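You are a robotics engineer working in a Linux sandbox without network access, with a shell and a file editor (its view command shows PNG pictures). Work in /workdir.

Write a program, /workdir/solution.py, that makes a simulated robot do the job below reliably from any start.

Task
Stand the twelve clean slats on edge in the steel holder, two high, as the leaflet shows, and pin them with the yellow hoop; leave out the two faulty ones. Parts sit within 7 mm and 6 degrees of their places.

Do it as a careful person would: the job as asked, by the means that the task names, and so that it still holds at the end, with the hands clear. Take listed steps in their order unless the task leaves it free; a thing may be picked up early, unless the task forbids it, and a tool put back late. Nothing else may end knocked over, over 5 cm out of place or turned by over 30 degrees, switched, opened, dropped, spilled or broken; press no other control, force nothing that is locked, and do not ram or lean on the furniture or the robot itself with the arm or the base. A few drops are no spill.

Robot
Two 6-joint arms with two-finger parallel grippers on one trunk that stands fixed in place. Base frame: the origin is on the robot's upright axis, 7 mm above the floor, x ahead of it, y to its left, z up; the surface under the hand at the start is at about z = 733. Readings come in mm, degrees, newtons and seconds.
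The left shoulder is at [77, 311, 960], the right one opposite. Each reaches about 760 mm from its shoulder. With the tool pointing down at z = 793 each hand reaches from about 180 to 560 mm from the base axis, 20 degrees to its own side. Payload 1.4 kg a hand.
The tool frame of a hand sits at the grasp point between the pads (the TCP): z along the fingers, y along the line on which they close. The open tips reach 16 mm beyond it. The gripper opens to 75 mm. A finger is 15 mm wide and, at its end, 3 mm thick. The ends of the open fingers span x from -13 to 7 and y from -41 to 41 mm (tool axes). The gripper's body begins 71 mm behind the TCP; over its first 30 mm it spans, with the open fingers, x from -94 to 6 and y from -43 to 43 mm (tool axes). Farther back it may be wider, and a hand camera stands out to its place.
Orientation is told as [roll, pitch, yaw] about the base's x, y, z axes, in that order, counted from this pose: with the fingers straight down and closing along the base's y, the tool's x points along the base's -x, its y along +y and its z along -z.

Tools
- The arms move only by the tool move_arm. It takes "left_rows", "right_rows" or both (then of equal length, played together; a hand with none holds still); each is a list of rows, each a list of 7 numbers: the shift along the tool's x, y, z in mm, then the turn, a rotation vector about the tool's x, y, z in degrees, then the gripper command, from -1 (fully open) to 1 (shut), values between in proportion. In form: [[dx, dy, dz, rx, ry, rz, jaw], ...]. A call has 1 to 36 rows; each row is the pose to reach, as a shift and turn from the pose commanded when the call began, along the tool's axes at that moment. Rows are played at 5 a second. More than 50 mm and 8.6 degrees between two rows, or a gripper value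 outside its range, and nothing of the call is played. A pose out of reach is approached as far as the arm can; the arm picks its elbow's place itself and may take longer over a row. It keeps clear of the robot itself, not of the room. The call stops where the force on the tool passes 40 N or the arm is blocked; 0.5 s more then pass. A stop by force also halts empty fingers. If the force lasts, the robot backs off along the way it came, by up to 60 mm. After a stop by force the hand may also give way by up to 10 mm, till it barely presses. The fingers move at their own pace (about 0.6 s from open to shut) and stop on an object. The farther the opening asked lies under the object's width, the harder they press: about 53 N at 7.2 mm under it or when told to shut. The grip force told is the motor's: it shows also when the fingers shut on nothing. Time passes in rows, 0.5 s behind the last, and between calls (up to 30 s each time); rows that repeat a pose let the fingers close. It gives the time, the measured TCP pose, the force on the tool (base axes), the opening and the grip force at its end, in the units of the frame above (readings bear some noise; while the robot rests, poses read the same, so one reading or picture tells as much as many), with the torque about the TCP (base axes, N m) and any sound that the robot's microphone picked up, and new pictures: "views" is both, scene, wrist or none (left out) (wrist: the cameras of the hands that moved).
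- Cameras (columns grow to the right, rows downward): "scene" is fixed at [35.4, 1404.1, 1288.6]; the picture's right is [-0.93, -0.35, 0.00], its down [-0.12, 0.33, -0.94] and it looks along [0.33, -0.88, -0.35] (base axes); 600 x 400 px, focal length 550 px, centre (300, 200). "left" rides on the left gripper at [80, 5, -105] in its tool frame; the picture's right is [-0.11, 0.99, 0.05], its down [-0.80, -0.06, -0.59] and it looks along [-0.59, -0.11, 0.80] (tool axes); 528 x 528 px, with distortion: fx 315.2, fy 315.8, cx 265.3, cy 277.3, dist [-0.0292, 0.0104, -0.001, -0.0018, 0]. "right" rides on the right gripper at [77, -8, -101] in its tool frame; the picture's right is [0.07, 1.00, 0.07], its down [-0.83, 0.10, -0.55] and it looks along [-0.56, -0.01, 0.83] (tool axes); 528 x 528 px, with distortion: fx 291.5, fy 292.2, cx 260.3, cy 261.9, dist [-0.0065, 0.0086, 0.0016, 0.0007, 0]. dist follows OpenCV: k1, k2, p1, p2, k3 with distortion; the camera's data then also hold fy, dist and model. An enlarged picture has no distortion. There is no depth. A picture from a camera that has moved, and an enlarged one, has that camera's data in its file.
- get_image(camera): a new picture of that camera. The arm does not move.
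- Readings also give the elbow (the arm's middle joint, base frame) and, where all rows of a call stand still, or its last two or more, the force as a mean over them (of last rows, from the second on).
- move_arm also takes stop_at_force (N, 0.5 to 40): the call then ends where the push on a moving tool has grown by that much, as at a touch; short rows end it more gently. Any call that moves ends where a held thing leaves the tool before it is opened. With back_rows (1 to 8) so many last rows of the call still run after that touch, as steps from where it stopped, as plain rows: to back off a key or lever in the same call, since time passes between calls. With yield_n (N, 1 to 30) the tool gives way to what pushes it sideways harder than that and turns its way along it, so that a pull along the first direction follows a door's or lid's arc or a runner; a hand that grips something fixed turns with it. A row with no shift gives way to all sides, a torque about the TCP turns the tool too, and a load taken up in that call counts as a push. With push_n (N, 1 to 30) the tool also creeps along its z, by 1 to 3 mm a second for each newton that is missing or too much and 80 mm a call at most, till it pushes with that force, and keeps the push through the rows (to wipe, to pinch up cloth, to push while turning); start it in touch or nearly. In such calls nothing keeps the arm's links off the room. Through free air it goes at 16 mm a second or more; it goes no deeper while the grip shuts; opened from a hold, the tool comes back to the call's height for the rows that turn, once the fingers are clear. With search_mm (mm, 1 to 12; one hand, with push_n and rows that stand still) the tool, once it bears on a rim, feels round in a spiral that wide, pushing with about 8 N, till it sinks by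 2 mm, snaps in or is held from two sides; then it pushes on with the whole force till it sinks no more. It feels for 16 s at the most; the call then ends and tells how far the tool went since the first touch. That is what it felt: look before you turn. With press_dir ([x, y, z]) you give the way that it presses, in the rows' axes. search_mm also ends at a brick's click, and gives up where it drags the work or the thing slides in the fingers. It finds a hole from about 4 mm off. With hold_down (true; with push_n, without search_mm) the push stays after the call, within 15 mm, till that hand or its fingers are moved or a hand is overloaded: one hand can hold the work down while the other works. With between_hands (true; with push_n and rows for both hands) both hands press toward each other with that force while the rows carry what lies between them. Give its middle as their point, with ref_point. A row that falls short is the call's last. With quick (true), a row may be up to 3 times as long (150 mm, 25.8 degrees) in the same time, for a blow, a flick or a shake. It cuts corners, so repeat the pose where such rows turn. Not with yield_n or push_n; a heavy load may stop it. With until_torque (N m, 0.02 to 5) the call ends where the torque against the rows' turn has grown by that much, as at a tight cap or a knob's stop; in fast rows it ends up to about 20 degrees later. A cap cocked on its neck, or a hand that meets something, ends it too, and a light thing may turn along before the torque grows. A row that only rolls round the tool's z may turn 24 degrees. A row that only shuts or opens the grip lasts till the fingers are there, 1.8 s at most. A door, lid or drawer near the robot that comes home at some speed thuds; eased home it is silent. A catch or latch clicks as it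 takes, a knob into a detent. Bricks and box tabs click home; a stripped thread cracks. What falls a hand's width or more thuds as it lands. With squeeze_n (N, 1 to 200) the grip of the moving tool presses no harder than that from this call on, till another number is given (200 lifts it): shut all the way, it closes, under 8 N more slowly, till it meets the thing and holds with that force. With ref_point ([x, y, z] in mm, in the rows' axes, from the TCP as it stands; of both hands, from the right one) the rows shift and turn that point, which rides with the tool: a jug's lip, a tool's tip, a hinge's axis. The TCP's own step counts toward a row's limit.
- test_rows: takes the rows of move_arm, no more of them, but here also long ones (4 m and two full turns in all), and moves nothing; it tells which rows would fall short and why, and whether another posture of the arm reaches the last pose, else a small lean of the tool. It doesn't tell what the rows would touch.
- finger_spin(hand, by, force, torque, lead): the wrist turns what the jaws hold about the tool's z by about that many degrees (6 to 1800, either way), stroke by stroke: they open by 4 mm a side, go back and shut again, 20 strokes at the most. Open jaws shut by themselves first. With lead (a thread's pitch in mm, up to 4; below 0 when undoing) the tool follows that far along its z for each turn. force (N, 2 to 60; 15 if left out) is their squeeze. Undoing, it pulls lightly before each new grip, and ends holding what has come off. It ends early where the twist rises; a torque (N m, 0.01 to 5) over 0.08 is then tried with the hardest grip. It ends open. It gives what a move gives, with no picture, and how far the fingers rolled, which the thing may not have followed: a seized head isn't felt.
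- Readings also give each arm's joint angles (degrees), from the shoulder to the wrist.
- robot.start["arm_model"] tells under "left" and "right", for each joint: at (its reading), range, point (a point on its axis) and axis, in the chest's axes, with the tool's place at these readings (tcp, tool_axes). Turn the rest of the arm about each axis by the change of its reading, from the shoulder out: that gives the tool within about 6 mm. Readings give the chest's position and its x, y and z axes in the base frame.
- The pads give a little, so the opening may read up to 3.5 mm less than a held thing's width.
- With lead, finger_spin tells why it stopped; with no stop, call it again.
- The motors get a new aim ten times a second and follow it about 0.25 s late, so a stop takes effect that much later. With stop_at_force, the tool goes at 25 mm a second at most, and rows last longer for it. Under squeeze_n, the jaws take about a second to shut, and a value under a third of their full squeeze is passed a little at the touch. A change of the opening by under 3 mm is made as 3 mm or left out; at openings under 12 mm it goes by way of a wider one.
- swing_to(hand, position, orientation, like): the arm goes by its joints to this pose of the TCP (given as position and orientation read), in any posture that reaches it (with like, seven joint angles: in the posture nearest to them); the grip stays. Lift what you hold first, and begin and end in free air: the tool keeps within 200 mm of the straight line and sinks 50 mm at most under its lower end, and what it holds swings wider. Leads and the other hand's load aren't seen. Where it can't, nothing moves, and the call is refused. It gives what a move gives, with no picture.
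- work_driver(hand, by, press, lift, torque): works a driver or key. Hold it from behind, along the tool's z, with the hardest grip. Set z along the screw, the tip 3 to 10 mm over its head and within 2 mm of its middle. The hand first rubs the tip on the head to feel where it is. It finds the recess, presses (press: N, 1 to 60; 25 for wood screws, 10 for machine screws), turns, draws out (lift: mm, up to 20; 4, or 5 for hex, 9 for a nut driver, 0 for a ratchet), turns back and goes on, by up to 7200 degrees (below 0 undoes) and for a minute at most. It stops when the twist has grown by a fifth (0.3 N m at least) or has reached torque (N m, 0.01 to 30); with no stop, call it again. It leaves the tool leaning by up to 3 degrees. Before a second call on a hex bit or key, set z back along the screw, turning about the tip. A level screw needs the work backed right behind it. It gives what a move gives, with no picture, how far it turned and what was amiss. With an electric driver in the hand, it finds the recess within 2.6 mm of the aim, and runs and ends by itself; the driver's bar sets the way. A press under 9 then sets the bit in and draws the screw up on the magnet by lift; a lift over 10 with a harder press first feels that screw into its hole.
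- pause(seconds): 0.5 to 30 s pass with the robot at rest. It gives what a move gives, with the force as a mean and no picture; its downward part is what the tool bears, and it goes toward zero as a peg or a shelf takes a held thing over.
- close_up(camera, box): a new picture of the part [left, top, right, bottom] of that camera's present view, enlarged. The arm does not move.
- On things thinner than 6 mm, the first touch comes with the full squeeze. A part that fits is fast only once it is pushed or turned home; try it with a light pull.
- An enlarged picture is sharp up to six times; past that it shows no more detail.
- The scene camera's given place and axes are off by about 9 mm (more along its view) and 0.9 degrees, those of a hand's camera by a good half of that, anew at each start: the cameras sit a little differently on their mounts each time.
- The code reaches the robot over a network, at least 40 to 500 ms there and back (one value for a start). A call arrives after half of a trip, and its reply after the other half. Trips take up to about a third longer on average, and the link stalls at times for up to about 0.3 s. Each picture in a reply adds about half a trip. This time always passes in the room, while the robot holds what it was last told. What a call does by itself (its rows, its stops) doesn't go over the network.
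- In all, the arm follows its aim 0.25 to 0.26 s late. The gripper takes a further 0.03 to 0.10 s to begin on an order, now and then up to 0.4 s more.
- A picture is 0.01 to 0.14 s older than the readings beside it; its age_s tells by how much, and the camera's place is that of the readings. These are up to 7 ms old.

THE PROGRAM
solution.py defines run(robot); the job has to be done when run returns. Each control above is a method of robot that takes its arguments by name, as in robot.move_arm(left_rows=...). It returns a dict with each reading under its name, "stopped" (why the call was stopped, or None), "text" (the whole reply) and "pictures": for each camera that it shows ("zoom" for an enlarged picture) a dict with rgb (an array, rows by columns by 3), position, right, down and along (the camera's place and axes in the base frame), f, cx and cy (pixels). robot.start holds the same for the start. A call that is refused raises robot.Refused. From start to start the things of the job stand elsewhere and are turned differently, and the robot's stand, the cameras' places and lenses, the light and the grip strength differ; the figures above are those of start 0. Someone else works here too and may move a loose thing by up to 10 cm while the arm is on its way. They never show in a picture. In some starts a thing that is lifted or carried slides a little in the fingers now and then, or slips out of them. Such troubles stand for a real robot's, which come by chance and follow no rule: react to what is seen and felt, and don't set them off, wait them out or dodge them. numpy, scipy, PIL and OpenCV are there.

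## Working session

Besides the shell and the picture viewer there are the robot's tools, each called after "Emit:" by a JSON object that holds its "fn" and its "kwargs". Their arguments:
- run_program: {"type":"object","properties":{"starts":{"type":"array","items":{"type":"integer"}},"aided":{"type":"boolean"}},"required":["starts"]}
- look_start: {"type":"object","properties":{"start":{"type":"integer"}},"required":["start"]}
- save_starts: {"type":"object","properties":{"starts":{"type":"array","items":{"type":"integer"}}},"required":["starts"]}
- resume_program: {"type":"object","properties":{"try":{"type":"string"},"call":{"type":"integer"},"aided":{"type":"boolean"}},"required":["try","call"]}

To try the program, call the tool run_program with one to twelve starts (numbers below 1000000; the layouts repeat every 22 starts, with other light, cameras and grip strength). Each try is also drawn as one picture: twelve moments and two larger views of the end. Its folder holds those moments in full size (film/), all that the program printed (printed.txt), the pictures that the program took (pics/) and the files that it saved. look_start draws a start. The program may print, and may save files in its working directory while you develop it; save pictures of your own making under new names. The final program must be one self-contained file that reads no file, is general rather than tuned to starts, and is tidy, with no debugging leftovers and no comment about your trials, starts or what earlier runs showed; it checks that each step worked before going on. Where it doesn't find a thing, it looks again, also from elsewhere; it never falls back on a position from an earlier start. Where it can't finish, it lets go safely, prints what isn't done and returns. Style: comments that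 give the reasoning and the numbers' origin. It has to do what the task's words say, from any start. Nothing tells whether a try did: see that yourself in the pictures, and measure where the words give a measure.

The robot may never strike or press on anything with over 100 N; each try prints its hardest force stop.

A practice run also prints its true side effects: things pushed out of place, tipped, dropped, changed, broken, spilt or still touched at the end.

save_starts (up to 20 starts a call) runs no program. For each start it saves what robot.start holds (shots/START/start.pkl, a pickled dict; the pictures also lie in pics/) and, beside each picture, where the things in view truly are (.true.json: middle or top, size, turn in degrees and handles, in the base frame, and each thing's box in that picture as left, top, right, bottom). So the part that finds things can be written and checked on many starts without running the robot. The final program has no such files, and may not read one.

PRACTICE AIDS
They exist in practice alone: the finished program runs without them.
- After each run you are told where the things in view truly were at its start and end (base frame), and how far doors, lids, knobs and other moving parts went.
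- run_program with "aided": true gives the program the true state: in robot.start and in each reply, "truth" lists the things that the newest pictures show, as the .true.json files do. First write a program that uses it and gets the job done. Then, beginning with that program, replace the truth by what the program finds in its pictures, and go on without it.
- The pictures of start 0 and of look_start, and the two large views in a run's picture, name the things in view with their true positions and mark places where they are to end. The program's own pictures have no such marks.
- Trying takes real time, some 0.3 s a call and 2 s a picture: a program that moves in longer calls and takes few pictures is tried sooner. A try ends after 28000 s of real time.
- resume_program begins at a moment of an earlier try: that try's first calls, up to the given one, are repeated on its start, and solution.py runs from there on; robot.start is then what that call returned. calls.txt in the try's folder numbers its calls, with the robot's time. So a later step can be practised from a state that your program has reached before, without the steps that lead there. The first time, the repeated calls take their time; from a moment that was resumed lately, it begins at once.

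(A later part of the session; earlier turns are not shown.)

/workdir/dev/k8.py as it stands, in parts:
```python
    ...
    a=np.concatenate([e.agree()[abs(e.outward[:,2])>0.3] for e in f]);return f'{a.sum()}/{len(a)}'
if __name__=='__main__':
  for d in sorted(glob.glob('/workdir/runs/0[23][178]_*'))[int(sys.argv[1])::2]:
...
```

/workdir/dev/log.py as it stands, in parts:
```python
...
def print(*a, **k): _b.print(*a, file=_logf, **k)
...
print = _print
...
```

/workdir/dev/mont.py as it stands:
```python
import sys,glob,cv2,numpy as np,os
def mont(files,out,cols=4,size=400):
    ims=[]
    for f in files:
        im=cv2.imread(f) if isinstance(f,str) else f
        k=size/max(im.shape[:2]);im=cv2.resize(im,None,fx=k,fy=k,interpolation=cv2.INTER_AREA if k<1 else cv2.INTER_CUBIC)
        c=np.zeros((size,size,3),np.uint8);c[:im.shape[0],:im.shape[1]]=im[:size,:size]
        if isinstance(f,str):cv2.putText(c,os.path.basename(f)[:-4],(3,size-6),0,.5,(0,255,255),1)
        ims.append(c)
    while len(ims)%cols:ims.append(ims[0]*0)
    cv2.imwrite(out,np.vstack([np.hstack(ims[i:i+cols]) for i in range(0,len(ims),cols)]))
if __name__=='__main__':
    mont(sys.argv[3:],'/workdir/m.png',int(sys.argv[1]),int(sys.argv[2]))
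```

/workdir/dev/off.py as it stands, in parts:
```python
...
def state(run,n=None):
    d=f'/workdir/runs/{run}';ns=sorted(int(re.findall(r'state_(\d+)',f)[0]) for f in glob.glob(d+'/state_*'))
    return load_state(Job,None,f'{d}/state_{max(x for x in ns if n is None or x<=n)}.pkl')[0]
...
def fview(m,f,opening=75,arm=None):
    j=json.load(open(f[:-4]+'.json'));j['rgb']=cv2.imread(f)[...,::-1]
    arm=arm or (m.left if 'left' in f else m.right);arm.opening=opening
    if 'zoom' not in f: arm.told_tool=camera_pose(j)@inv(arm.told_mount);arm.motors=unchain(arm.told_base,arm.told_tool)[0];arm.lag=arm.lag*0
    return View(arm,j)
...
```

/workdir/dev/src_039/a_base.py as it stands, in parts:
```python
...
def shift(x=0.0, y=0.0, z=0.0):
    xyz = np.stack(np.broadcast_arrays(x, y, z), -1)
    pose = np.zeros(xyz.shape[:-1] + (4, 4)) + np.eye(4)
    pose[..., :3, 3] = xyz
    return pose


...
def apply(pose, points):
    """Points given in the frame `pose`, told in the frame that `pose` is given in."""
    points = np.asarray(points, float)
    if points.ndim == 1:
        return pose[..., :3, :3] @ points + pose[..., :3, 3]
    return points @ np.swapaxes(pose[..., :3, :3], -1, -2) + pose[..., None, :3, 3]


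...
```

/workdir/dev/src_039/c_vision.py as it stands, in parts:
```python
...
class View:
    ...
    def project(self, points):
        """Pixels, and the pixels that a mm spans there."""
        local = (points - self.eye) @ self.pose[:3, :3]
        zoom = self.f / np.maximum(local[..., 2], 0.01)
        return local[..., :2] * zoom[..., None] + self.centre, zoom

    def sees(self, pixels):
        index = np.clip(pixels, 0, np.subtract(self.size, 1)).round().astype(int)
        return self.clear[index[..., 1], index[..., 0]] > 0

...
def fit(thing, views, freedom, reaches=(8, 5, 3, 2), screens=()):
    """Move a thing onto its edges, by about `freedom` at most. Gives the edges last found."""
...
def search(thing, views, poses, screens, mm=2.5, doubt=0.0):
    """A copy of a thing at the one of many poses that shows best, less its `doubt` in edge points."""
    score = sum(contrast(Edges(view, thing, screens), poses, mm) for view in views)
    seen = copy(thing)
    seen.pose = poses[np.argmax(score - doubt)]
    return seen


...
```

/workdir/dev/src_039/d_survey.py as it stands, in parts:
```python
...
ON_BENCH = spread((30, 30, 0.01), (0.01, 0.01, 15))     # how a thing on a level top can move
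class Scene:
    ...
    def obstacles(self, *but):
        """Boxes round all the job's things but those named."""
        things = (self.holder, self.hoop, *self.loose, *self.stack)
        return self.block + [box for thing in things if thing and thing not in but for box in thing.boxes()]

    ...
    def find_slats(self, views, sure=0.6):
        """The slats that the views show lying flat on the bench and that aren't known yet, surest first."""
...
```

View /workdir/runs/039_start1135/film.png

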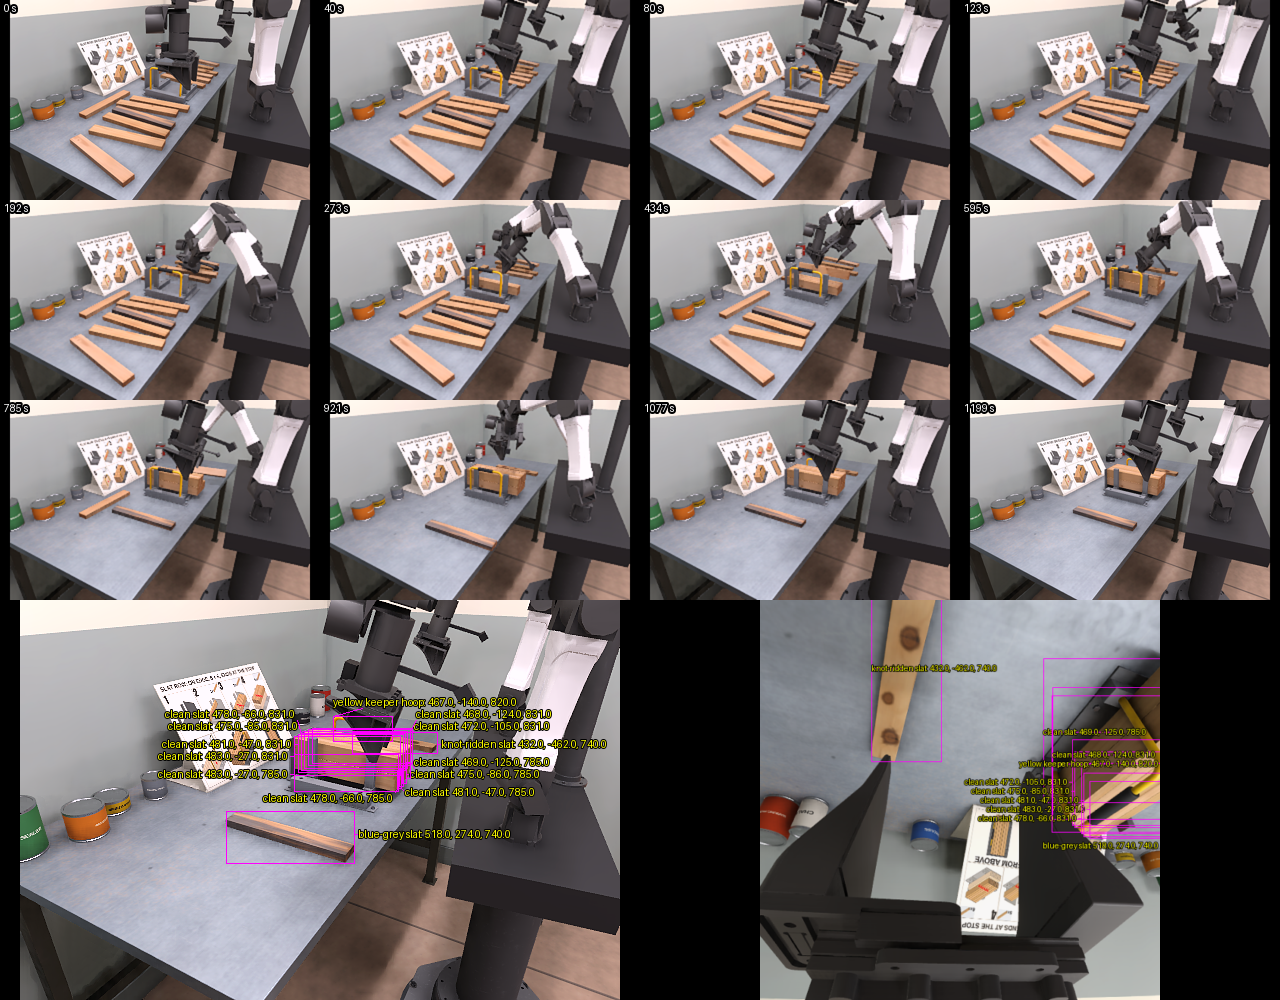

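```bash
cd /workdir && grep -n -E "lay|update|rake|>|pick" runs/039_start1135/log.txt | tail -22 | cut -c1-200; for d in runs/039_* runs/031_* runs/027_*; do grep -A1 " lay " $d/log.txt | grep -v '^--' | paste - - | python3 -c "
import sys,re,numpy as np
for l in sys.stdin:
    a=[float(x) for x in re.findall(r'-?\d+\.?\d*',l[l.index('lay'):])]
    print(np.round(np.hypot(a[3]-a[0],a[4]-a[1])),end=' ')
"; done; ls runs/039_start1135/pics | tail -42 | tr '\n' ' '
```

```text
31: 194   387 pick left [539.  189.1 741.8] along -21.0 spare 30.5
38: 222   448 pick left [527.3 343.6 741.8] along -31.0 spare 16.5
45: 249   509 pick right [ 474.4 -563.1  741.8] along 10.0 spare 36.4
52: 275   555 pick right [ 444.4 -688.7  741.8] along 10.0 spare 155.7
59: 301   602 rake right [ 683.8 -308.9  741.8] -> [ 615.1 -284.5  741.8] 7
60:           update gone [] new [(array([ 606. , -289.4]), 0.0)] missing 0
61: 309   624 pick right [ 606.  -289.4  741.8] along 21.0 spare 52.2
68: 336   680 pick left [521.3 430.8 741.8] along -21.0 spare 80.4
75: 364   744 pick left [552.2 566.  741.8] along -31.0 spare 237.4
84: 400   823 pick left [523.7 273.6 741.8] along 0.0 spare 139.6
86: 407   837  lay [483.7 393.6 741.8]
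87:           update gone [] new [(array([429.1, 402.8]), 0.45)] missing 0
88: 413   850 rake left [746.2 213.8 741.8] -> [663.2 256.  741.8] 9
89:           update gone [] new [(array([655.4, 256.6]), 0.0)] missing 0
90: 420   866 pick left [655.4 256.6 741.8] along -41.0 spare 40.5
105: 502  1036 pick left [429.1 402.8 741.8] along 0.0 spare 139.6
107: 508  1048  lay [523.7 273.6 741.8]
108:           update gone [] new [(array([569.1, 267.1]), 0.45)] missing 0
113:           update gone [] new [] missing 0
117: 564  1160 pick left [569.1 267.1 741.8] along 0.0 spare 165.7
119: 570  1170  lay [523.7 273.6 741.8]
120:           update gone [] new [(array([517.8, 274. ]), 0.45)] missing 0
2.0 4.0 3.0 1.0 2.0 2.0 55.0 46.0 6.0 2.0 1.0 1.0 3.0 2.0 2.0 20.0 3.0 4.0 3.0 1.0 5.0 4.0 1.0 2.0 2.0 3.0 1.0 3.0 1.0 2.0 3.0 3.0 3.0 0.0 3.0 3.0 3.0 4.0 3.0 1.0 1.0 6.0 8.0 3.0 2.0 2.0 2.0 1.0 3.0 4.0 1.0 2.0 2.0 2.0 3.0 4.0 1.0 7.0 1.0 2.0 3.0 1.0 1.0 580_left.json 580_left.png 582_left.json 582_left.png 584_left.json 584_left.png 586_left.json 586_left.png 588_left.json 588_left.png 590_left.json 590_left.png 592_left.json 592_left.png 594_left.json 594_left.png 596_left.json 596_left.png 600_right.json 600_right.png 602_right.json 602_right.png 604_right.json 604_right.png 606_right.json 606_right.png 609_right.json 609_right.png 611_right.json 611_right.png 613_right.json 613_right.png 615_right.json 615_right.png 617_right.json 617_right.png 620_right.json 620_right.png 622_left.json 622_left.png 632_left.json 632_left.png 
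```

```bash
cd /workdir && sed -n '408,416p;502,507p' runs/039_start1135/calls.txt | cut -c1-120; python3 - <<'EOF'
import re,glob
d='/workdir/runs/039_start1135'
calls=[l for l in open(d+'/calls.txt') if 'get_image' in l or 'close_up' in l]
pics=sorted(glob.glob(d+'/pics/*.png'),key=lambda f:int(re.findall(r'pics/(\d+)',f)[0]))
pics=[p for p in pics if '/000_' not in p]
print(len(calls),len(pics))
for c,p in zip(calls[::-1],pics[::-1]):
    n=int(re.findall(r'\d+',c)[0])
    if 398<n<425 or 500<n<516: print(n,p)
EOF
cat src/d_survey.py | sed -n 1,128p
```

```text
408 838.8 s move_arm
409 840.6 s move_arm
410 842.0 s move_arm
411 843.6 s move_arm
412 849.5 s move_arm
413 849.8 s get_image
414 854.0 s move_arm
415 855.2 s move_arm
416 856.3 s move_arm
502 1036.5 s close_up
503 1042.1 s move_arm
504 1042.3 s get_image
505 1043.7 s move_arm
506 1045.3 s move_arm
507 1046.9 s move_arm
123 123
514 /workdir/runs/039_start1135/pics/568_left.png
504 /workdir/runs/039_start1135/pics/558_left.png
502 /workdir/runs/039_start1135/pics/556_zoom.png
422 /workdir/runs/039_start1135/pics/472_left.png
420 /workdir/runs/039_start1135/pics/470_left.png
413 /workdir/runs/039_start1135/pics/463_left.png
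402 /workdir/runs/039_start1135/pics/452_left.png
400 /workdir/runs/039_start1135/pics/449_right.png
# ---------------------------------------------------------------------------
# The survey: where things are, and how wrong the arms' readings are
# ---------------------------------------------------------------------------

# The size of the errors that the robot's description allows: joints' zeros, foot, camera's mount.
ERROR_SIZES = np.r_[spread(0.7 * DEG, 2.5), spread((12, 3, 4), (0.3, 0.8, 0.3)), spread((4, 4, 10), 0.5)]
NUDGE_SIZE = spread(0.35, 0.06)             # what that model misses in one view
ON_BENCH = spread((30, 30, 0.01), (0.01, 0.01, 15))     # how a thing on a level top can move


class Scene:
    """What is known of the bench. Its frame is the base frame, levelled to the bench's top."""

    def __init__(self):
        self.bench_z = 740.0                # a first guess only: the task gives about 733 +- 10
        self.scale = 1.0
        self.loose = []                     # slats on the bench, the faulty ones too
        self.stack = []                     # slats in the holder, in the leaflet's order
        self.astray = []                    # slats that have left their place and haven't been seen since
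        self.borrowed = {}                  # the first poses of slats that were set aside
        self.holder = self.hoop = None
        self.block = []
        self.surveyed = False

    def fixtures(self):
        return self.block + [box for thing in (self.holder, self.hoop) if thing for box in thing.boxes()]

    def obstacles(self, *but):
        """Boxes round all the job's things but those named."""
        things = (self.holder, self.hoop, *self.loose, *self.stack)
        return self.block + [box for thing in things if thing and thing not in but for box in thing.boxes()]

    def bench(self):
        return placed(shift(z=self.bench_z), [((0, -2000, -100), (2000, 2000, 0))])

    def on_bench(self, balls):
        """Whether each set of balls keeps 75 mm from the bench's front edge, which is 290 mm before the holder."""
        return apply(inv(self.holder.pose), balls[..., :3])[..., X].min(-1) > 75 - 290

    def unsurveyed(self):
        """Where a passing hand has no business: the row of tins and the leaning leaflet behind
        the holder, or, till the survey is done, the whole middle up to the hoop's height."""
        if not self.surveyed:
            return placed(shift(z=self.bench_z), [((280, -250, 0), (2000, 350, 185))])
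        return (placed(self.holder.pose @ shift(285) @ turn(Y, 27 * DEG), [((0, -200, 0), (100, 400, 320))])
                + placed(self.holder.pose, [((355, -2000, 0), (600, 2000, 130))]))

    def find_slats(self, views, sure=0.6):
        """The slats that the views show lying flat on the bench and that aren't known yet, surest first."""
        k, tried, found = self.scale, [], {}
        screens = self.obstacles(*self.loose)
        for top in slat_candidates(views, self.bench_z + THICK * k, WIDTH * k, LENGTH * k, screens):
            slat = Slat(top @ shift(z=-THICK / 2 * k), k)
            if overlap(slat, [*self.loose, *found]) > 0.15 or overlap(slat, tried) > 0.8:
                continue
            tried.append(Slat(slat.pose, k))
            share = agreement(fit(slat, views, ON_BENCH, screens=screens), 25) if sure else 1
            if share > sure and overlap(slat, [*self.loose, *found]) <= 0.15:
                found[slat] = share
        return sorted(found, key=found.get, reverse=True)

    def missing(self):
        return 14 - len(self.loose) - len(self.stack)

    def faulty(self):
        """Knots cover 15 % of a faulty slat's top and stain 40 %; a clean one shows under 1 %."""
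        return [slat for slat in sorted(self.loose + self.astray, key=lambda slat: -slat.flaw)[:2] if slat.flaw > 0.05]

    def lose(self, thing):
        """Note that a thing isn't where it was."""
        if thing is self.hoop:
            self.hoop = None
        elif thing not in self.astray:
            self.loose = [slat for slat in self.loose if slat is not thing]
            self.stack = [slat for slat in self.stack if slat is not thing]
            self.astray.append(thing)

    def admit(self, seen, views):
        """Note a slat that has turned up. If any are astray, it's the one that it looks most like."""
        seen.flaw = flaw(seen, views, self.obstacles(*self.loose))
        slat = min(self.astray, key=lambda slat: abs(slat.flaw - seen.flaw), default=seen)
        self.astray = [other for other in self.astray if other is not slat]
        slat.pose, slat.lying = seen.pose, seen.lying
        self.loose.append(slat)

    def update_slats(self, views):
        """Note the slats that the views show to be gone, and those that have turned up on the bench."""
        for slat in self.loose:
            found = [Edges(view, slat, self.obstacles(slat)).find(3) for view in views]
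            if sum(len(edges.found) for edges in found) > 60 and agreement(found) < 0.55:
                self.lose(slat)
        for slat in self.find_slats(views)[:self.missing()] if self.missing() else []:
            self.admit(slat, views)

    def find_fallen_slat(self, views):
        """A slat that has fallen may lie flat or on edge, on top of anything, and somewhat aslant."""
        k, screens, shares = self.scale, self.obstacles(), {None: 0.55}
        ways = (WIDTH, THICK, 0), (THICK, WIDTH, 90 * DEG)
        for level in (0, 10, THICK, BEARER_Z, 45, 60, BEARER_Z + WIDTH, 98, BEARER_Z + 2 * WIDTH):
            for across, high, roll in ways:
                tried = []
                for top in slat_candidates(views, self.bench_z + (level + high) * k, across * k, LENGTH * k, screens):
                    slat = Slat(top @ shift(z=-high / 2 * k) @ turn(X, roll), k)
                    if len(tried) < 4 and overlap(slat, tried) < 0.8 and slat.room(screens) > 3:
                        tried.append(copy(slat))
                        fit(slat, views, spread(10, 4), (10, 6, 3), screens)
                        slat.lying = False
                        share = agreement(fit(slat, views, spread(3, 3), (3, 2), screens), 100)
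                        shares[slat] = share * (slat.room(screens + self.bench()) > 5)
            if max(shares.values()) > 0.8:
                break
        return max(shares, key=shares.get)

    def yellow_lumps(self, views):
        """Lumps of points over the bench that look yellow from nearly every side, largest first."""
        axes = np.arange(-290, 331, 6), np.arange(-650, 801, 6), np.arange(4, 190, 6)
        points = apply(self.holder.pose, np.stack(grid(*axes), -1))
        masks = {view: np.float32(is_yellow(view.rgb)) for view in views}
        count = sum(view.sample(view.project(points)[0].reshape(len(axes[0]), -1, 2), mask * view.clear)
                    for view, mask in masks.items())
        index, votes, voters = np.flatnonzero(count > 1.5), 0, 0
        for view, mask in masks.items():
            pixels, zoom = view.project(points[index])
            seen = view.sees(pixels) & (zoom > 0.4) & ~hidden(view.eye, points[index], self.obstacles())
            columns, rows = np.clip(pixels, 0, np.subtract(view.size, 1)).round().astype(int).T
            votes = votes + seen * (ndimage.distance_transform_edt(mask == 0)[rows, columns] < 1 + 3 * zoom)
            voters = voters + seen
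        solid = np.zeros(len(points), bool)
```

```bash
cd /workdir && python3 dev/mont.py 3 600 runs/039_start1135/pics/{463,558,568}_left.png; sed -n 60,396p src/c_vision.py
```

```text
    shape = []

    def __init__(self, pose, scale):
        self.pose, self.scale = pose, scale

    @property
    def middle(self):
        return self.pose[:3, 3]

    def boxes(self):
        return placed(self.pose, self.shape, self.scale)


def slat_edges():
    """Points about 14 mm apart on a slat's twelve edges, with the normals of the two faces."""
    half, rows = np.array([LENGTH, WIDTH, THICK]) / 2, []
    for axis, count, part in ((X, 20, 0.94), (Y, 5, 0.7), (Z, 3, 0.5)):
        along, first, second = np.roll(np.eye(3), -axis, 0)
        for t, a, b in zip(*grid(np.linspace(-part, part, count), (-1, 1), (-1, 1))):
            rows.append(((t * along + a * first + b * second) * half, along, a * first, b * second))
    return np.swapaxes(rows, 0, 1)


class Slat(Thing):
    shape = [((-LENGTH / 2, -WIDTH / 2, -THICK / 2), (LENGTH / 2, WIDTH / 2, THICK / 2))]
    edges = slat_edges()
    balls = np.array([(x, y, 0, 11) for x, y in zip(*grid(np.linspace(-142, 142, 17), (-14, 14)))])
    weight = 1.3        # N, of pine
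    lying = True        # then only the top's edges count: the lower ones are lost in shadow
    flaw = 0.0

    @property
    def on_edge(self):
        return abs(self.pose[Z, Y]) > abs(self.pose[Z, Z])

    def core(self):
        """Points on its middle line, which is half its thickness from its faces."""
        return apply(self.pose, np.linspace(-0.5, 0.5, 21)[:, None] * [(LENGTH - THICK) * self.scale, 0, 0])

    def room(self, boxes):
        return distance(self.core(), boxes).min()

    def outline(self, eye):
        points, along, first, second = self.edges
        points = points * self.scale
        sight = apply(inv(self.pose), eye) - points
        seen_1, seen_2 = (first * sight).sum(1) > 0, (second * sight).sum(1) > 0
        lighter = (first - second) @ self.pose[Z, :3]       # the light comes from above
        top_1 = seen_1 & (lighter > 0.6) & (first @ self.pose[Z, :3] > 0.3)
        top_2 = seen_2 & (lighter < -0.6) & (second @ self.pose[Z, :3] > 0.3)
        rim = seen_1 != seen_2
        outward = np.where(rim[:, None], first + second, np.where(top_1[:, None], second, first))
        colour = np.where(rim[:, None], WOOD, LIT_WOOD)
        keep = top_1 | top_2 | (rim & (not self.lying))
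        return points[keep], along[keep], outward[keep], colour[keep]


class Holder(Thing):
    """Found by its two holes: the grey edges have little contrast, and slats come to hide them."""
    shape = HOLDER_BOXES

    def outline(self, eye):
        x, angle = grid((-LEG_X, LEG_X), np.arange(16) * np.pi / 8)
        outward = np.c_[np.cos(angle), np.sin(angle), 0 * x]
        points = np.c_[x, 0 * x, BEARER_Z + 0 * x] + HOLE_RADIUS * outward
        return points * self.scale, np.cross(outward, [0, 0, 1]), outward, np.tile(DARK, (len(x), 1))


class Hoop(Thing):
    shape = HOOP_BOXES
    weight = 3.0        # N, of steel
    # The middle line of the straight yellow parts, and its direction; then the legs' round ends.
    spine = np.array([((x, 0, z), (0, 0, 1)) for x in (-LEG_X, LEG_X) for z in np.arange(-146, -24, 6)]
                     + [((s * x, 0, 0), (1, 0, 0)) for s in (-1, 1) for x in np.arange(44, 66, 4)]
                     + [((x, 0, ROD_RADIUS - LEG_LENGTH), unit(np.array([1, 0, slope])))
                        for x in (-LEG_X, LEG_X) for slope in (-1, 0, 1)], float)
    # The round sleeve rolls between the pads by up to 6 degrees, which swings the legs.
    balls = np.c_[spine[::2, 0], 9 - spine[::2, 0, Z] / 15]

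    def outline(self, eye):
        middle, along = np.tile(self.spine[:, 0], (2, 1)), np.r_[self.spine[:, 1], -self.spine[:, 1]]
        outward = unit(np.cross(along, apply(inv(self.pose), eye) - middle * self.scale))
        keep = (middle[:, Z] > ROD_RADIUS - LEG_LENGTH) | (outward[:, Z] < 0)
        points = (middle + ROD_RADIUS * outward) * self.scale
        return points[keep], along[keep], outward[keep], np.tile(YELLOW, (keep.sum(), 1))


# ---------------------------------------------------------------------------
# Measuring in pictures
# ---------------------------------------------------------------------------

def camera_pose(picture):
    pose = shift(*picture["position"])
    pose[:3, :3] = Rotation.from_matrix(np.c_[picture["right"], picture["down"], picture["along"]]).as_matrix()
    return pose


class View:
    """A hand camera's picture without distortion, and where it was truly taken from."""

    def __init__(self, arm, picture, told_mount=None):
        self.arm, self.opening = arm, arm.opening
        self.angles = arm.q - arm.errors[0]
        self.told_mount = inv(arm.told_tool) @ camera_pose(picture) if told_mount is None else told_mount
        self.nudge = np.zeros(6)            # what the arm's model leaves unexplained in this view
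        self.f, self.centre = picture["f"], np.array([picture["cx"], picture["cy"]]) - 0.5
        self.rgb = np.ascontiguousarray(picture["rgb"], np.uint8)
        self.size = self.rgb.shape[1::-1]
        if picture.get("dist") is not None:
            ideal = np.array([[self.f, 0, self.centre[0]], [0, self.f, self.centre[1]], [0, 0, 1]])
            lens = ideal.copy()
            lens[1, 1] = picture["fy"]
            maps = cv2.initUndistortRectifyMap(lens, np.array(picture["dist"], float), None, ideal, self.size,
                                               cv2.CV_32FC1)
            self.rgb = cv2.remap(self.rgb, *maps, cv2.INTER_CUBIC, borderMode=cv2.BORDER_REPLICATE)
        self.rgb = self.rgb.astype(np.float32)
        self.locate()
        self.mask_hand()

    def locate(self):
        self.frames = chain(self.arm.base, self.angles + self.arm.errors[0])
        self.pose = self.frames[-1] @ self.told_mount @ to_pose(self.arm.errors[2]) @ to_pose(self.nudge)
        self.eye = self.pose[:3, 3]

    def mask_hand(self, margin=2.0):
        """Mark what the camera's own hand hides, with `margin` mm to spare."""
        parts = [corners((-94, -46, -100), (9, 46, -58 + margin))]
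        for side in (-1, 1):
            rings = [corners((x - margin, side * (self.opening / 2 - margin), z),
                             (7 + margin, side * (self.opening / 2 + thick + margin), z + margin))
                     for z, x, thick in FINGER]
            parts += [np.r_[a, b] for a, b in zip(rings, rings[1:])]
        self.clear = np.zeros(self.rgb.shape[:2], np.uint8)
        self.clear[4:-4, 4:-4] = 1
        for part in parts:
            pixels = np.clip(self.project(apply(self.frames[-1], part))[0], -2e4, 2e4)
            cv2.fillConvexPoly(self.clear, cv2.convexHull(pixels.astype(np.int32)), 0)

    def project(self, points):
        """Pixels, and the pixels that a mm spans there."""
        local = (points - self.eye) @ self.pose[:3, :3]
        zoom = self.f / np.maximum(local[..., 2], 0.01)
        return local[..., :2] * zoom[..., None] + self.centre, zoom

    def sees(self, pixels):
        index = np.clip(pixels, 0, np.subtract(self.size, 1)).round().astype(int)
        return self.clear[index[..., 1], index[..., 0]] > 0

    def sample(self, pixels, image=None):
        image = self.rgb if image is None else image
        flat = np.clip(pixels, -9, 9999).astype(np.float32).reshape(len(pixels), -1, 2)
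        values = cv2.remap(image, flat, None, cv2.INTER_LINEAR, borderMode=cv2.BORDER_REPLICATE)
        return values.reshape(pixels.shape[:-1] + image.shape[2:])


class Edges:
    """The edge points of a thing that a view should show, and where it does show them."""

    def __init__(self, view, thing, screens=()):
        self.view, self.thing = view, thing
        local, along, outward, colour = thing.outline(view.eye)
        points = apply(thing.pose, local)
        pixels, zoom = view.project(points)
        tangent = view.project(apply(thing.pose, local + along))[0] - pixels
        normal = unit(tangent[:, ::-1] * [1, -1])
        normal *= np.sign(((view.project(apply(thing.pose, local + outward))[0] - pixels) * normal).sum(1))[:, None]
        keep = view.sees(pixels) & (norm(tangent, axis=1) > 0.2 * zoom) & ~hidden(view.eye, points, screens)
        self.local, self.along, self.outward, self.colour = local[keep], along[keep], outward[keep], colour[keep]
        self.pixels, self.zoom, self.normal = pixels[keep], zoom[keep], normal[keep]
        self.found = np.zeros(keep.sum(), bool)

    def find(self, reach):
        """Move each point to the steepest fall of its colour within `reach` mm across the edge."""
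        if not len(self.pixels):
            return self
        reach = np.clip(reach * self.zoom, 2, 40)[:, None]
        steps = np.arange(-int(reach.max()) - 3, int(reach.max()) + 3.1, 0.5)
        across = self.pixels[:, None] + self.normal[:, None] * steps[:, None]
        sideways = (self.normal[:, ::-1] * [1, -1])[:, None]
        width = 1 if isinstance(self.thing, Holder) else 2          # a hole's edge curves away
        profile = np.mean([self.view.sample(across + k * sideways) for k in range(-width, width + 1)], 0)
        fall = -2 * ndimage.gaussian_filter1d(np.einsum("nsc,nc->ns", profile, self.colour), 1.6, axis=1, order=1)
        peaks = (fall >= np.roll(fall, 1, 1)) & (fall > np.roll(fall, -1, 1)) & (abs(steps) <= reach)
        best = np.clip(np.argmax(fall * peaks * (1 - 0.4 * (steps / reach) ** 2), 1), 1, len(steps) - 2)
        index = np.arange(len(best))
        a, b, c = (fall[index, best + k] for k in (-1, 0, 1))
        # Grain alone makes falls of up to about 2 levels a pixel.
        self.found = peaks[index, best] & (b > 3.5)
        offset = np.where(self.found, steps[best] + 0.25 * (a - c) / np.minimum(a - 2 * b + c, -1e-6), 0)
        self.pixels = self.pixels + self.normal * offset[:, None]
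        self.found &= self.view.sees(self.pixels + 2 * self.normal)
        return self

    def misfit(self):
        """The model's points, their pixels beyond the found edges, and those pixels' gradient."""
        points = apply(self.thing.pose, self.local)
        pixels, zoom = self.view.project(points)
        depthwise = -((pixels - self.view.centre) * self.normal).sum(1) / self.view.f
        gradient = (np.c_[self.normal, depthwise] * zoom[:, None]) @ self.view.pose[:3, :3].T
        return points, ((pixels - self.pixels) * self.normal).sum(1), gradient

    def agree(self, mm=1.5):
        return self.found & (abs(self.misfit()[1]) < np.maximum(mm * self.zoom, 1))


def step_gradient(pose, points, gradient):
    """How misfits change with a step of the frame `pose`, if the points ride with it."""
    return np.c_[gradient @ pose[:3, :3], np.cross(points - pose[:3, 3], gradient) @ pose[:3, :3]]


def fit(thing, views, freedom, reaches=(8, 5, 3, 2), screens=()):
    """Move a thing onto its edges, by about `freedom` at most. Gives the edges last found."""
    start = thing.pose
    for reach in reaches:
        found = [Edges(view, thing, screens).find(reach) for view in views]
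        for softness in (0.5, 0.3, 0.2):
            weights = np.diag(1 / freedom ** 2)
            pull = weights @ to_step(inv(start) @ thing.pose)
            for edges in found:
                points, misfit, gradient = edges.misfit()
                rows = step_gradient(thing.pose, points, gradient)
                # An edge is good to half a pixel, the camera's place to about a mm; strays fade out.
                weight = edges.found / (0.25 + edges.zoom ** 2) / (1 + (misfit / (softness * reach * edges.zoom)) ** 2)
                weights = weights + rows.T @ (rows * weight[:, None])
                pull = pull + rows.T @ (weight * misfit)
            thing.pose = thing.pose @ to_pose(-np.linalg.solve(weights, pull))
    return found


def agreement(found, least=10):
    """The share of the expected edge points that were seen in place."""
    agree = np.concatenate([edges.agree() for edges in found])
    return agree.sum() / max(len(agree), least)


def contrast(edges, poses, mm):
    """How well the picture would show the edges, `mm` to either side, at each of many poses."""
    view = edges.view
    if not len(edges.local):
        return np.zeros(len(poses))
    pixels = view.project(apply(poses, edges.local))[0]
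    aside = edges.normal * np.maximum(mm * edges.zoom, 2)[:, None]
    fall = np.einsum("pnc,nc->pn", view.sample(pixels - aside) - view.sample(pixels + aside), edges.colour)
    return np.where(view.sees(pixels - aside) & view.sees(pixels + aside), np.tanh(fall / 40), 0.3).sum(1)


def search(thing, views, poses, screens, mm=2.5, doubt=0.0):
    """A copy of a thing at the one of many poses that shows best, less its `doubt` in edge points."""
    score = sum(contrast(Edges(view, thing, screens), poses, mm) for view in views)
    seen = copy(thing)
    seen.pose = poses[np.argmax(score - doubt)]
    return seen


class Plan:
    """Views redrawn as seen from straight above on the level z; what's at that level lines up."""

    def __init__(self, views, z, cell, low=(50, -950), high=(980, 980), screens=()):
        self.cell, self.low = cell, np.array(low, float)
        x, y = np.meshgrid(*[np.arange(a, b, cell) for a, b in zip(low, high)])
        points = np.stack([x, y, z + 0 * x], -1)
        self.layers = []
        for view in views:
            pixels = view.project(points)[0]
            seen = view.sees(pixels) & (unit(view.eye - points)[..., Z] > 0.42)     # not at a graze
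            seen[seen] = ~hidden(view.eye, points[seen], screens)
            self.layers.append((view.sample(pixels), seen))


def slat_candidates(views, top, width, length, screens=()):
    """Poses on the level `top` at which the views show a light strip of that size, best first."""
    plan = Plan(views, top, 3.0, screens=screens)
    total, count, wooden = 0.0, 0.0, 0.0
    for rgb, seen in plan.layers:
        light = cv2.GaussianBlur(rgb @ np.float32([1, 0, -0.55]), (0, 0), 0.8)
        slope = np.stack(np.gradient(light)[::-1], -1)
        seen = ndimage.binary_erosion(seen, iterations=2).astype(np.float32)
        total = total + slope / np.hypot(norm(slope, axis=-1), 8)[..., None] * seen[..., None]
        wooden = wooden + seen * (rgb[..., 0] > 1.12 * rgb[..., 2])
        count = count + seen
    maps = np.dstack([total, wooden, count]) / np.maximum(count, 1)[..., None]
    left, upper, wide, high = cv2.boundingRect(np.uint8(maps[..., 2] > 0.5))
    long, short = round(length / plan.cell / 2), round(width / plan.cell / 2)
    size = int(np.hypot(wide, high)) + 2 * long
    hits = []
    for angle in np.arange(-90, 90, 1.5) * DEG:
        axes = turn(Z, angle)[:2, :2]
        warp = np.c_[axes, [left + wide / 2, upper + high / 2] - axes @ [size / 2, size / 2]]
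        turned = cv2.warpAffine(maps, warp, (size, size), flags=cv2.INTER_LINEAR | cv2.WARP_INVERSE_MAP)
        slope_x, slope_y, wood, seen = cv2.split(turned)
        cover = cv2.blur(seen, (2 * long + 1, 1))
        sides = cv2.blur(float(axes[0, 1]) * slope_x + float(axes[1, 1]) * slope_y, (2 * long + 1, 1))
        sides /= np.maximum(cover, 0.6)
        ends = cv2.blur(float(axes[0, 0]) * slope_x + float(axes[1, 0]) * slope_y, (5, 2 * short - 1))
        # Light must rise at one long side and fall at the other; the ends then tell the middle.
        score = np.minimum(np.roll(sides, short, 0), -np.roll(sides, -short, 0))
        if score.max() < 0.45:
            continue
        area = (2 * long + 1, 2 * short - 1)
        score *= (score > 0.45) & (cv2.blur(wood, area) > 0.4 * cv2.blur(seen, area))
        score += 0.15 * (np.roll(ends, long, 1) - np.roll(ends, -long, 1))
        for row, column in zip(*np.nonzero((score > 0.45) & (score == cv2.dilate(score, np.ones((9, 41)))))):
            hits.append((score[row, column], *(plan.low + plan.cell * (warp @ [column, row, 1])), angle))
    return [shift(x, y, top) @ turn(Z, angle) for _, x, y, angle in sorted(hits, reverse=True)]


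def distance(points, boxes):
    """From each point to the nearest box; below 0 inside one."""
    nearest = np.full(points.shape[:-1], 1e3)
    for pose, half in boxes:
        beyond = abs((points - pose[:3, 3]) @ pose[:3, :3]) - half
        outside = np.maximum(beyond, 0)
        inside = np.minimum(np.maximum(np.maximum(beyond[..., 0], beyond[..., 1]), beyond[..., 2]), 0)
        nearest = np.minimum(nearest, np.sqrt(np.einsum("...i,...i", outside, outside)) + inside)
    return nearest


def overlap(slat, others):
    """The share of a slat's middle line that lies in or within 12 mm of other slats."""
    return np.mean(distance(slat.core(), [box for other in others for box in other.boxes()]) < 12)


def flaw(slat, views, screens=()):
    """The share of a slat's top that is far darker or greyer than its best wood: knots or stain."""
    x, y = np.meshgrid(np.arange(-142, 143, 2.0), np.arange(-16, 17, 2.0))
    up = THICK / 2 * np.sign(slat.pose[2, 2])
    points = apply(slat.pose, np.stack([x, y, up + 0 * x], -1) * slat.scale)
    layers = []
    for view in views:
        pixels = view.project(points)[0]
        seen = view.sees(pixels) & ~hidden(view.eye, points, screens)
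        if seen.mean() > 0.4 and unit(view.eye - slat.middle)[Z] > 0.42:
            light = cv2.GaussianBlur(view.sample(pixels) @ [1, 0, -0.6], (0, 0), 1.2)
            layers.append(np.ma.array(light / np.percentile(light[seen], 85), mask=~seen))
    return float((np.ma.median(np.ma.array(layers), 0) < 0.72).mean()) if layers else 0.0
```

View /workdir/m.png

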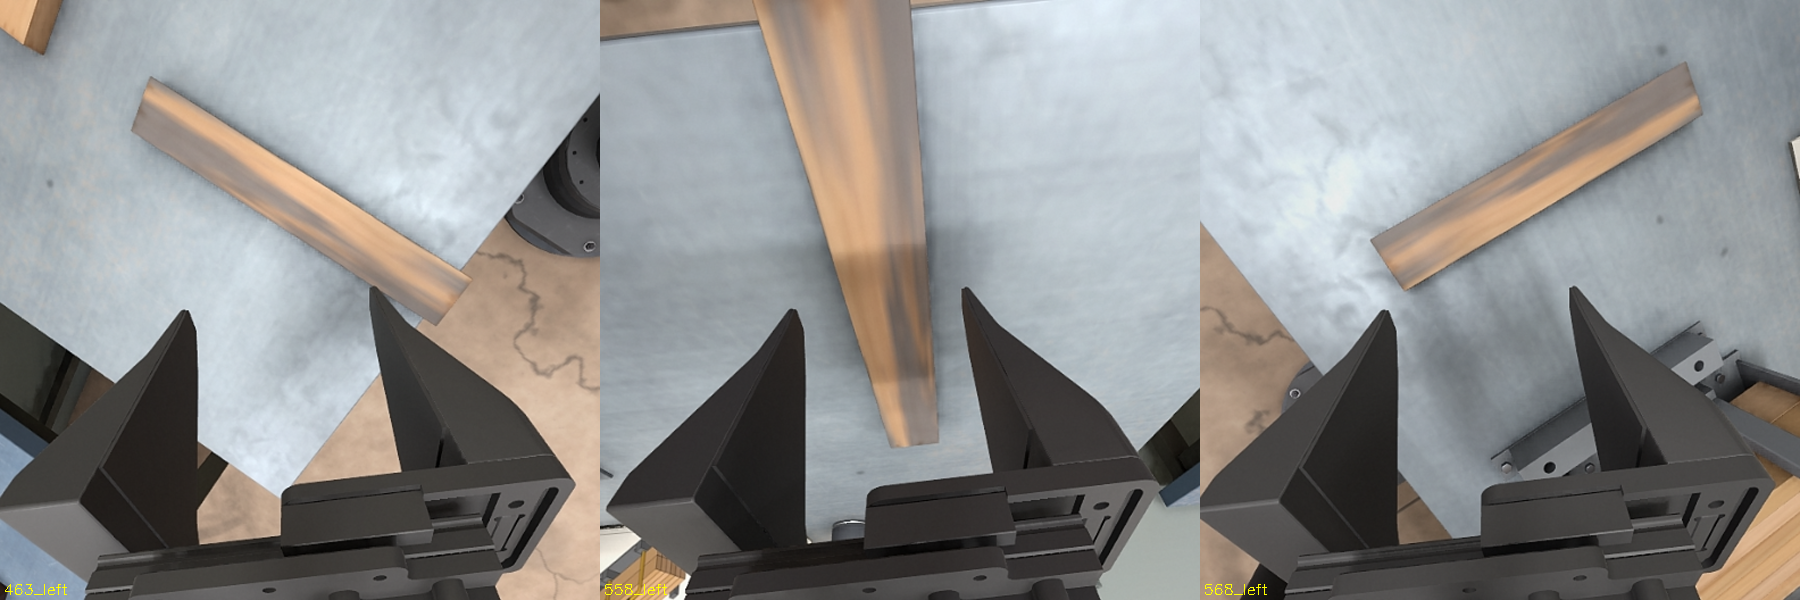

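```bash
cd /workdir && export OMP_NUM_THREADS=1 OPENBLAS_NUM_THREADS=1 && cat > dev/m1.py <<'EOF'
from off import *
def pairs(run):
    d='/workdir/runs/'+run
    calls=[int(l.split()[0]) for l in open(d+'/calls.txt') if 'get_image' in l or 'close_up' in l]
    return list(zip(calls,[p for p in pics(run) if '/000_' not in p]))
def along(s,views,screens):
    t=search(s,views,s.pose@shift(np.arange(-90,91,2)),screens,doubt=abs(np.arange(-90,91,2))/100)
    fit(t,views,ON_BENCH,(3,2),screens);return t
if __name__=='__main__':
  R=[]
  for d in sorted(glob.glob('/workdir/runs/03[19]_*'))[int(sys.argv[1])::2]:
    run=d.split('/')[-1];P=pairs(run)
    ns=sorted(int(re.findall(r'state_(\d+)',f)[0]) for f in glob.glob(d+'/state_*'))
    m=state(run,ns[0]);sc=m.scene;known=list(sc.loose)
    jobs=[(n,p,None) for n,p in P if n<=ns[0]][::3]
    for l in open(d+'/log.txt'):
        if ' lay ' in l:
            n0=int(l.split()[0]);n,p=next((n,p) for n,p in P if n>n0)
            jobs.append((n,p,np.array([float(x) for x in re.findall(r'-?\d+\.?\d*',l[l.index('['):])])))
    sc.loose=[]
    for n,p,at in jobs:
        v=fview(m,p)
        for s in sc.find_slats([v]):
            t=along(s,[v],sc.obstacles())
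            ref=min(known,key=lambda k:norm(k.middle-s.middle));c=ref.middle if at is None else at
            a,b=apply(inv(s.pose),c),apply(inv(t.pose),c)
            if abs(a[1])>12 or abs(a[0])>150: continue
            ends=v.sees(v.project(apply(s.pose,[(a[0]-150*sc.scale,0,9),(a[0]+150*sc.scale,0,9)]))[0]).sum()
            R.append((ends,at is not None or ref.flaw>.05,abs(a[0]),abs(b[0])))
            if max(abs(a[0]),abs(b[0]))>12 and (ends==2 or at is not None): print(run,p[-14:],'lay' if at is not None else '',round(ref.flaw,2),ends,a[0].round(),b[0].round())
  R=np.array(R)
  for e in (1,2):
    for f in (0,1):
        r=R[(R[:,0]==e)&(R[:,1]==f)];print('ends',e,'faulty',f,len(r),'>12:',(r[:,2:]>12).sum(0),'>30:',(r[:,2:]>30).sum(0))
EOF
(python3 dev/m1.py 0 > /tmp/m0.txt 2>&1 &  python3 dev/m1.py 1 > /tmp/m1.txt 2>&1; wait); cat /tmp/m0.txt /tmp/m1.txt | cut -c1-150
```

```text
039_start1132 s/071_left.png  0.0 2 -22.0 -22.0
039_start1139 s/069_left.png  0.0 2 22.0 22.0
ends 1 faulty 0 267 >12: [9 3] >30: [6 1]
ends 1 faulty 1 49 >12: [8 0] >30: [7 0]
ends 2 faulty 0 243 >12: [2 2] >30: [0 0]
ends 2 faulty 1 62 >12: [0 0] >30: [0 0]
039_start1135 s/463_left.png lay 0.0 2 30.0 1.0
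039_start1135 s/568_left.png lay 0.45 2 -46.0 -46.0
ends 1 faulty 0 247 >12: [6 3] >30: [5 3]
ends 1 faulty 1 40 >12: [10  5] >30: [7 5]
ends 2 faulty 0 277 >12: [0 0] >30: [0 0]
ends 2 faulty 1 85 >12: [2 1] >30: [2 1]
```

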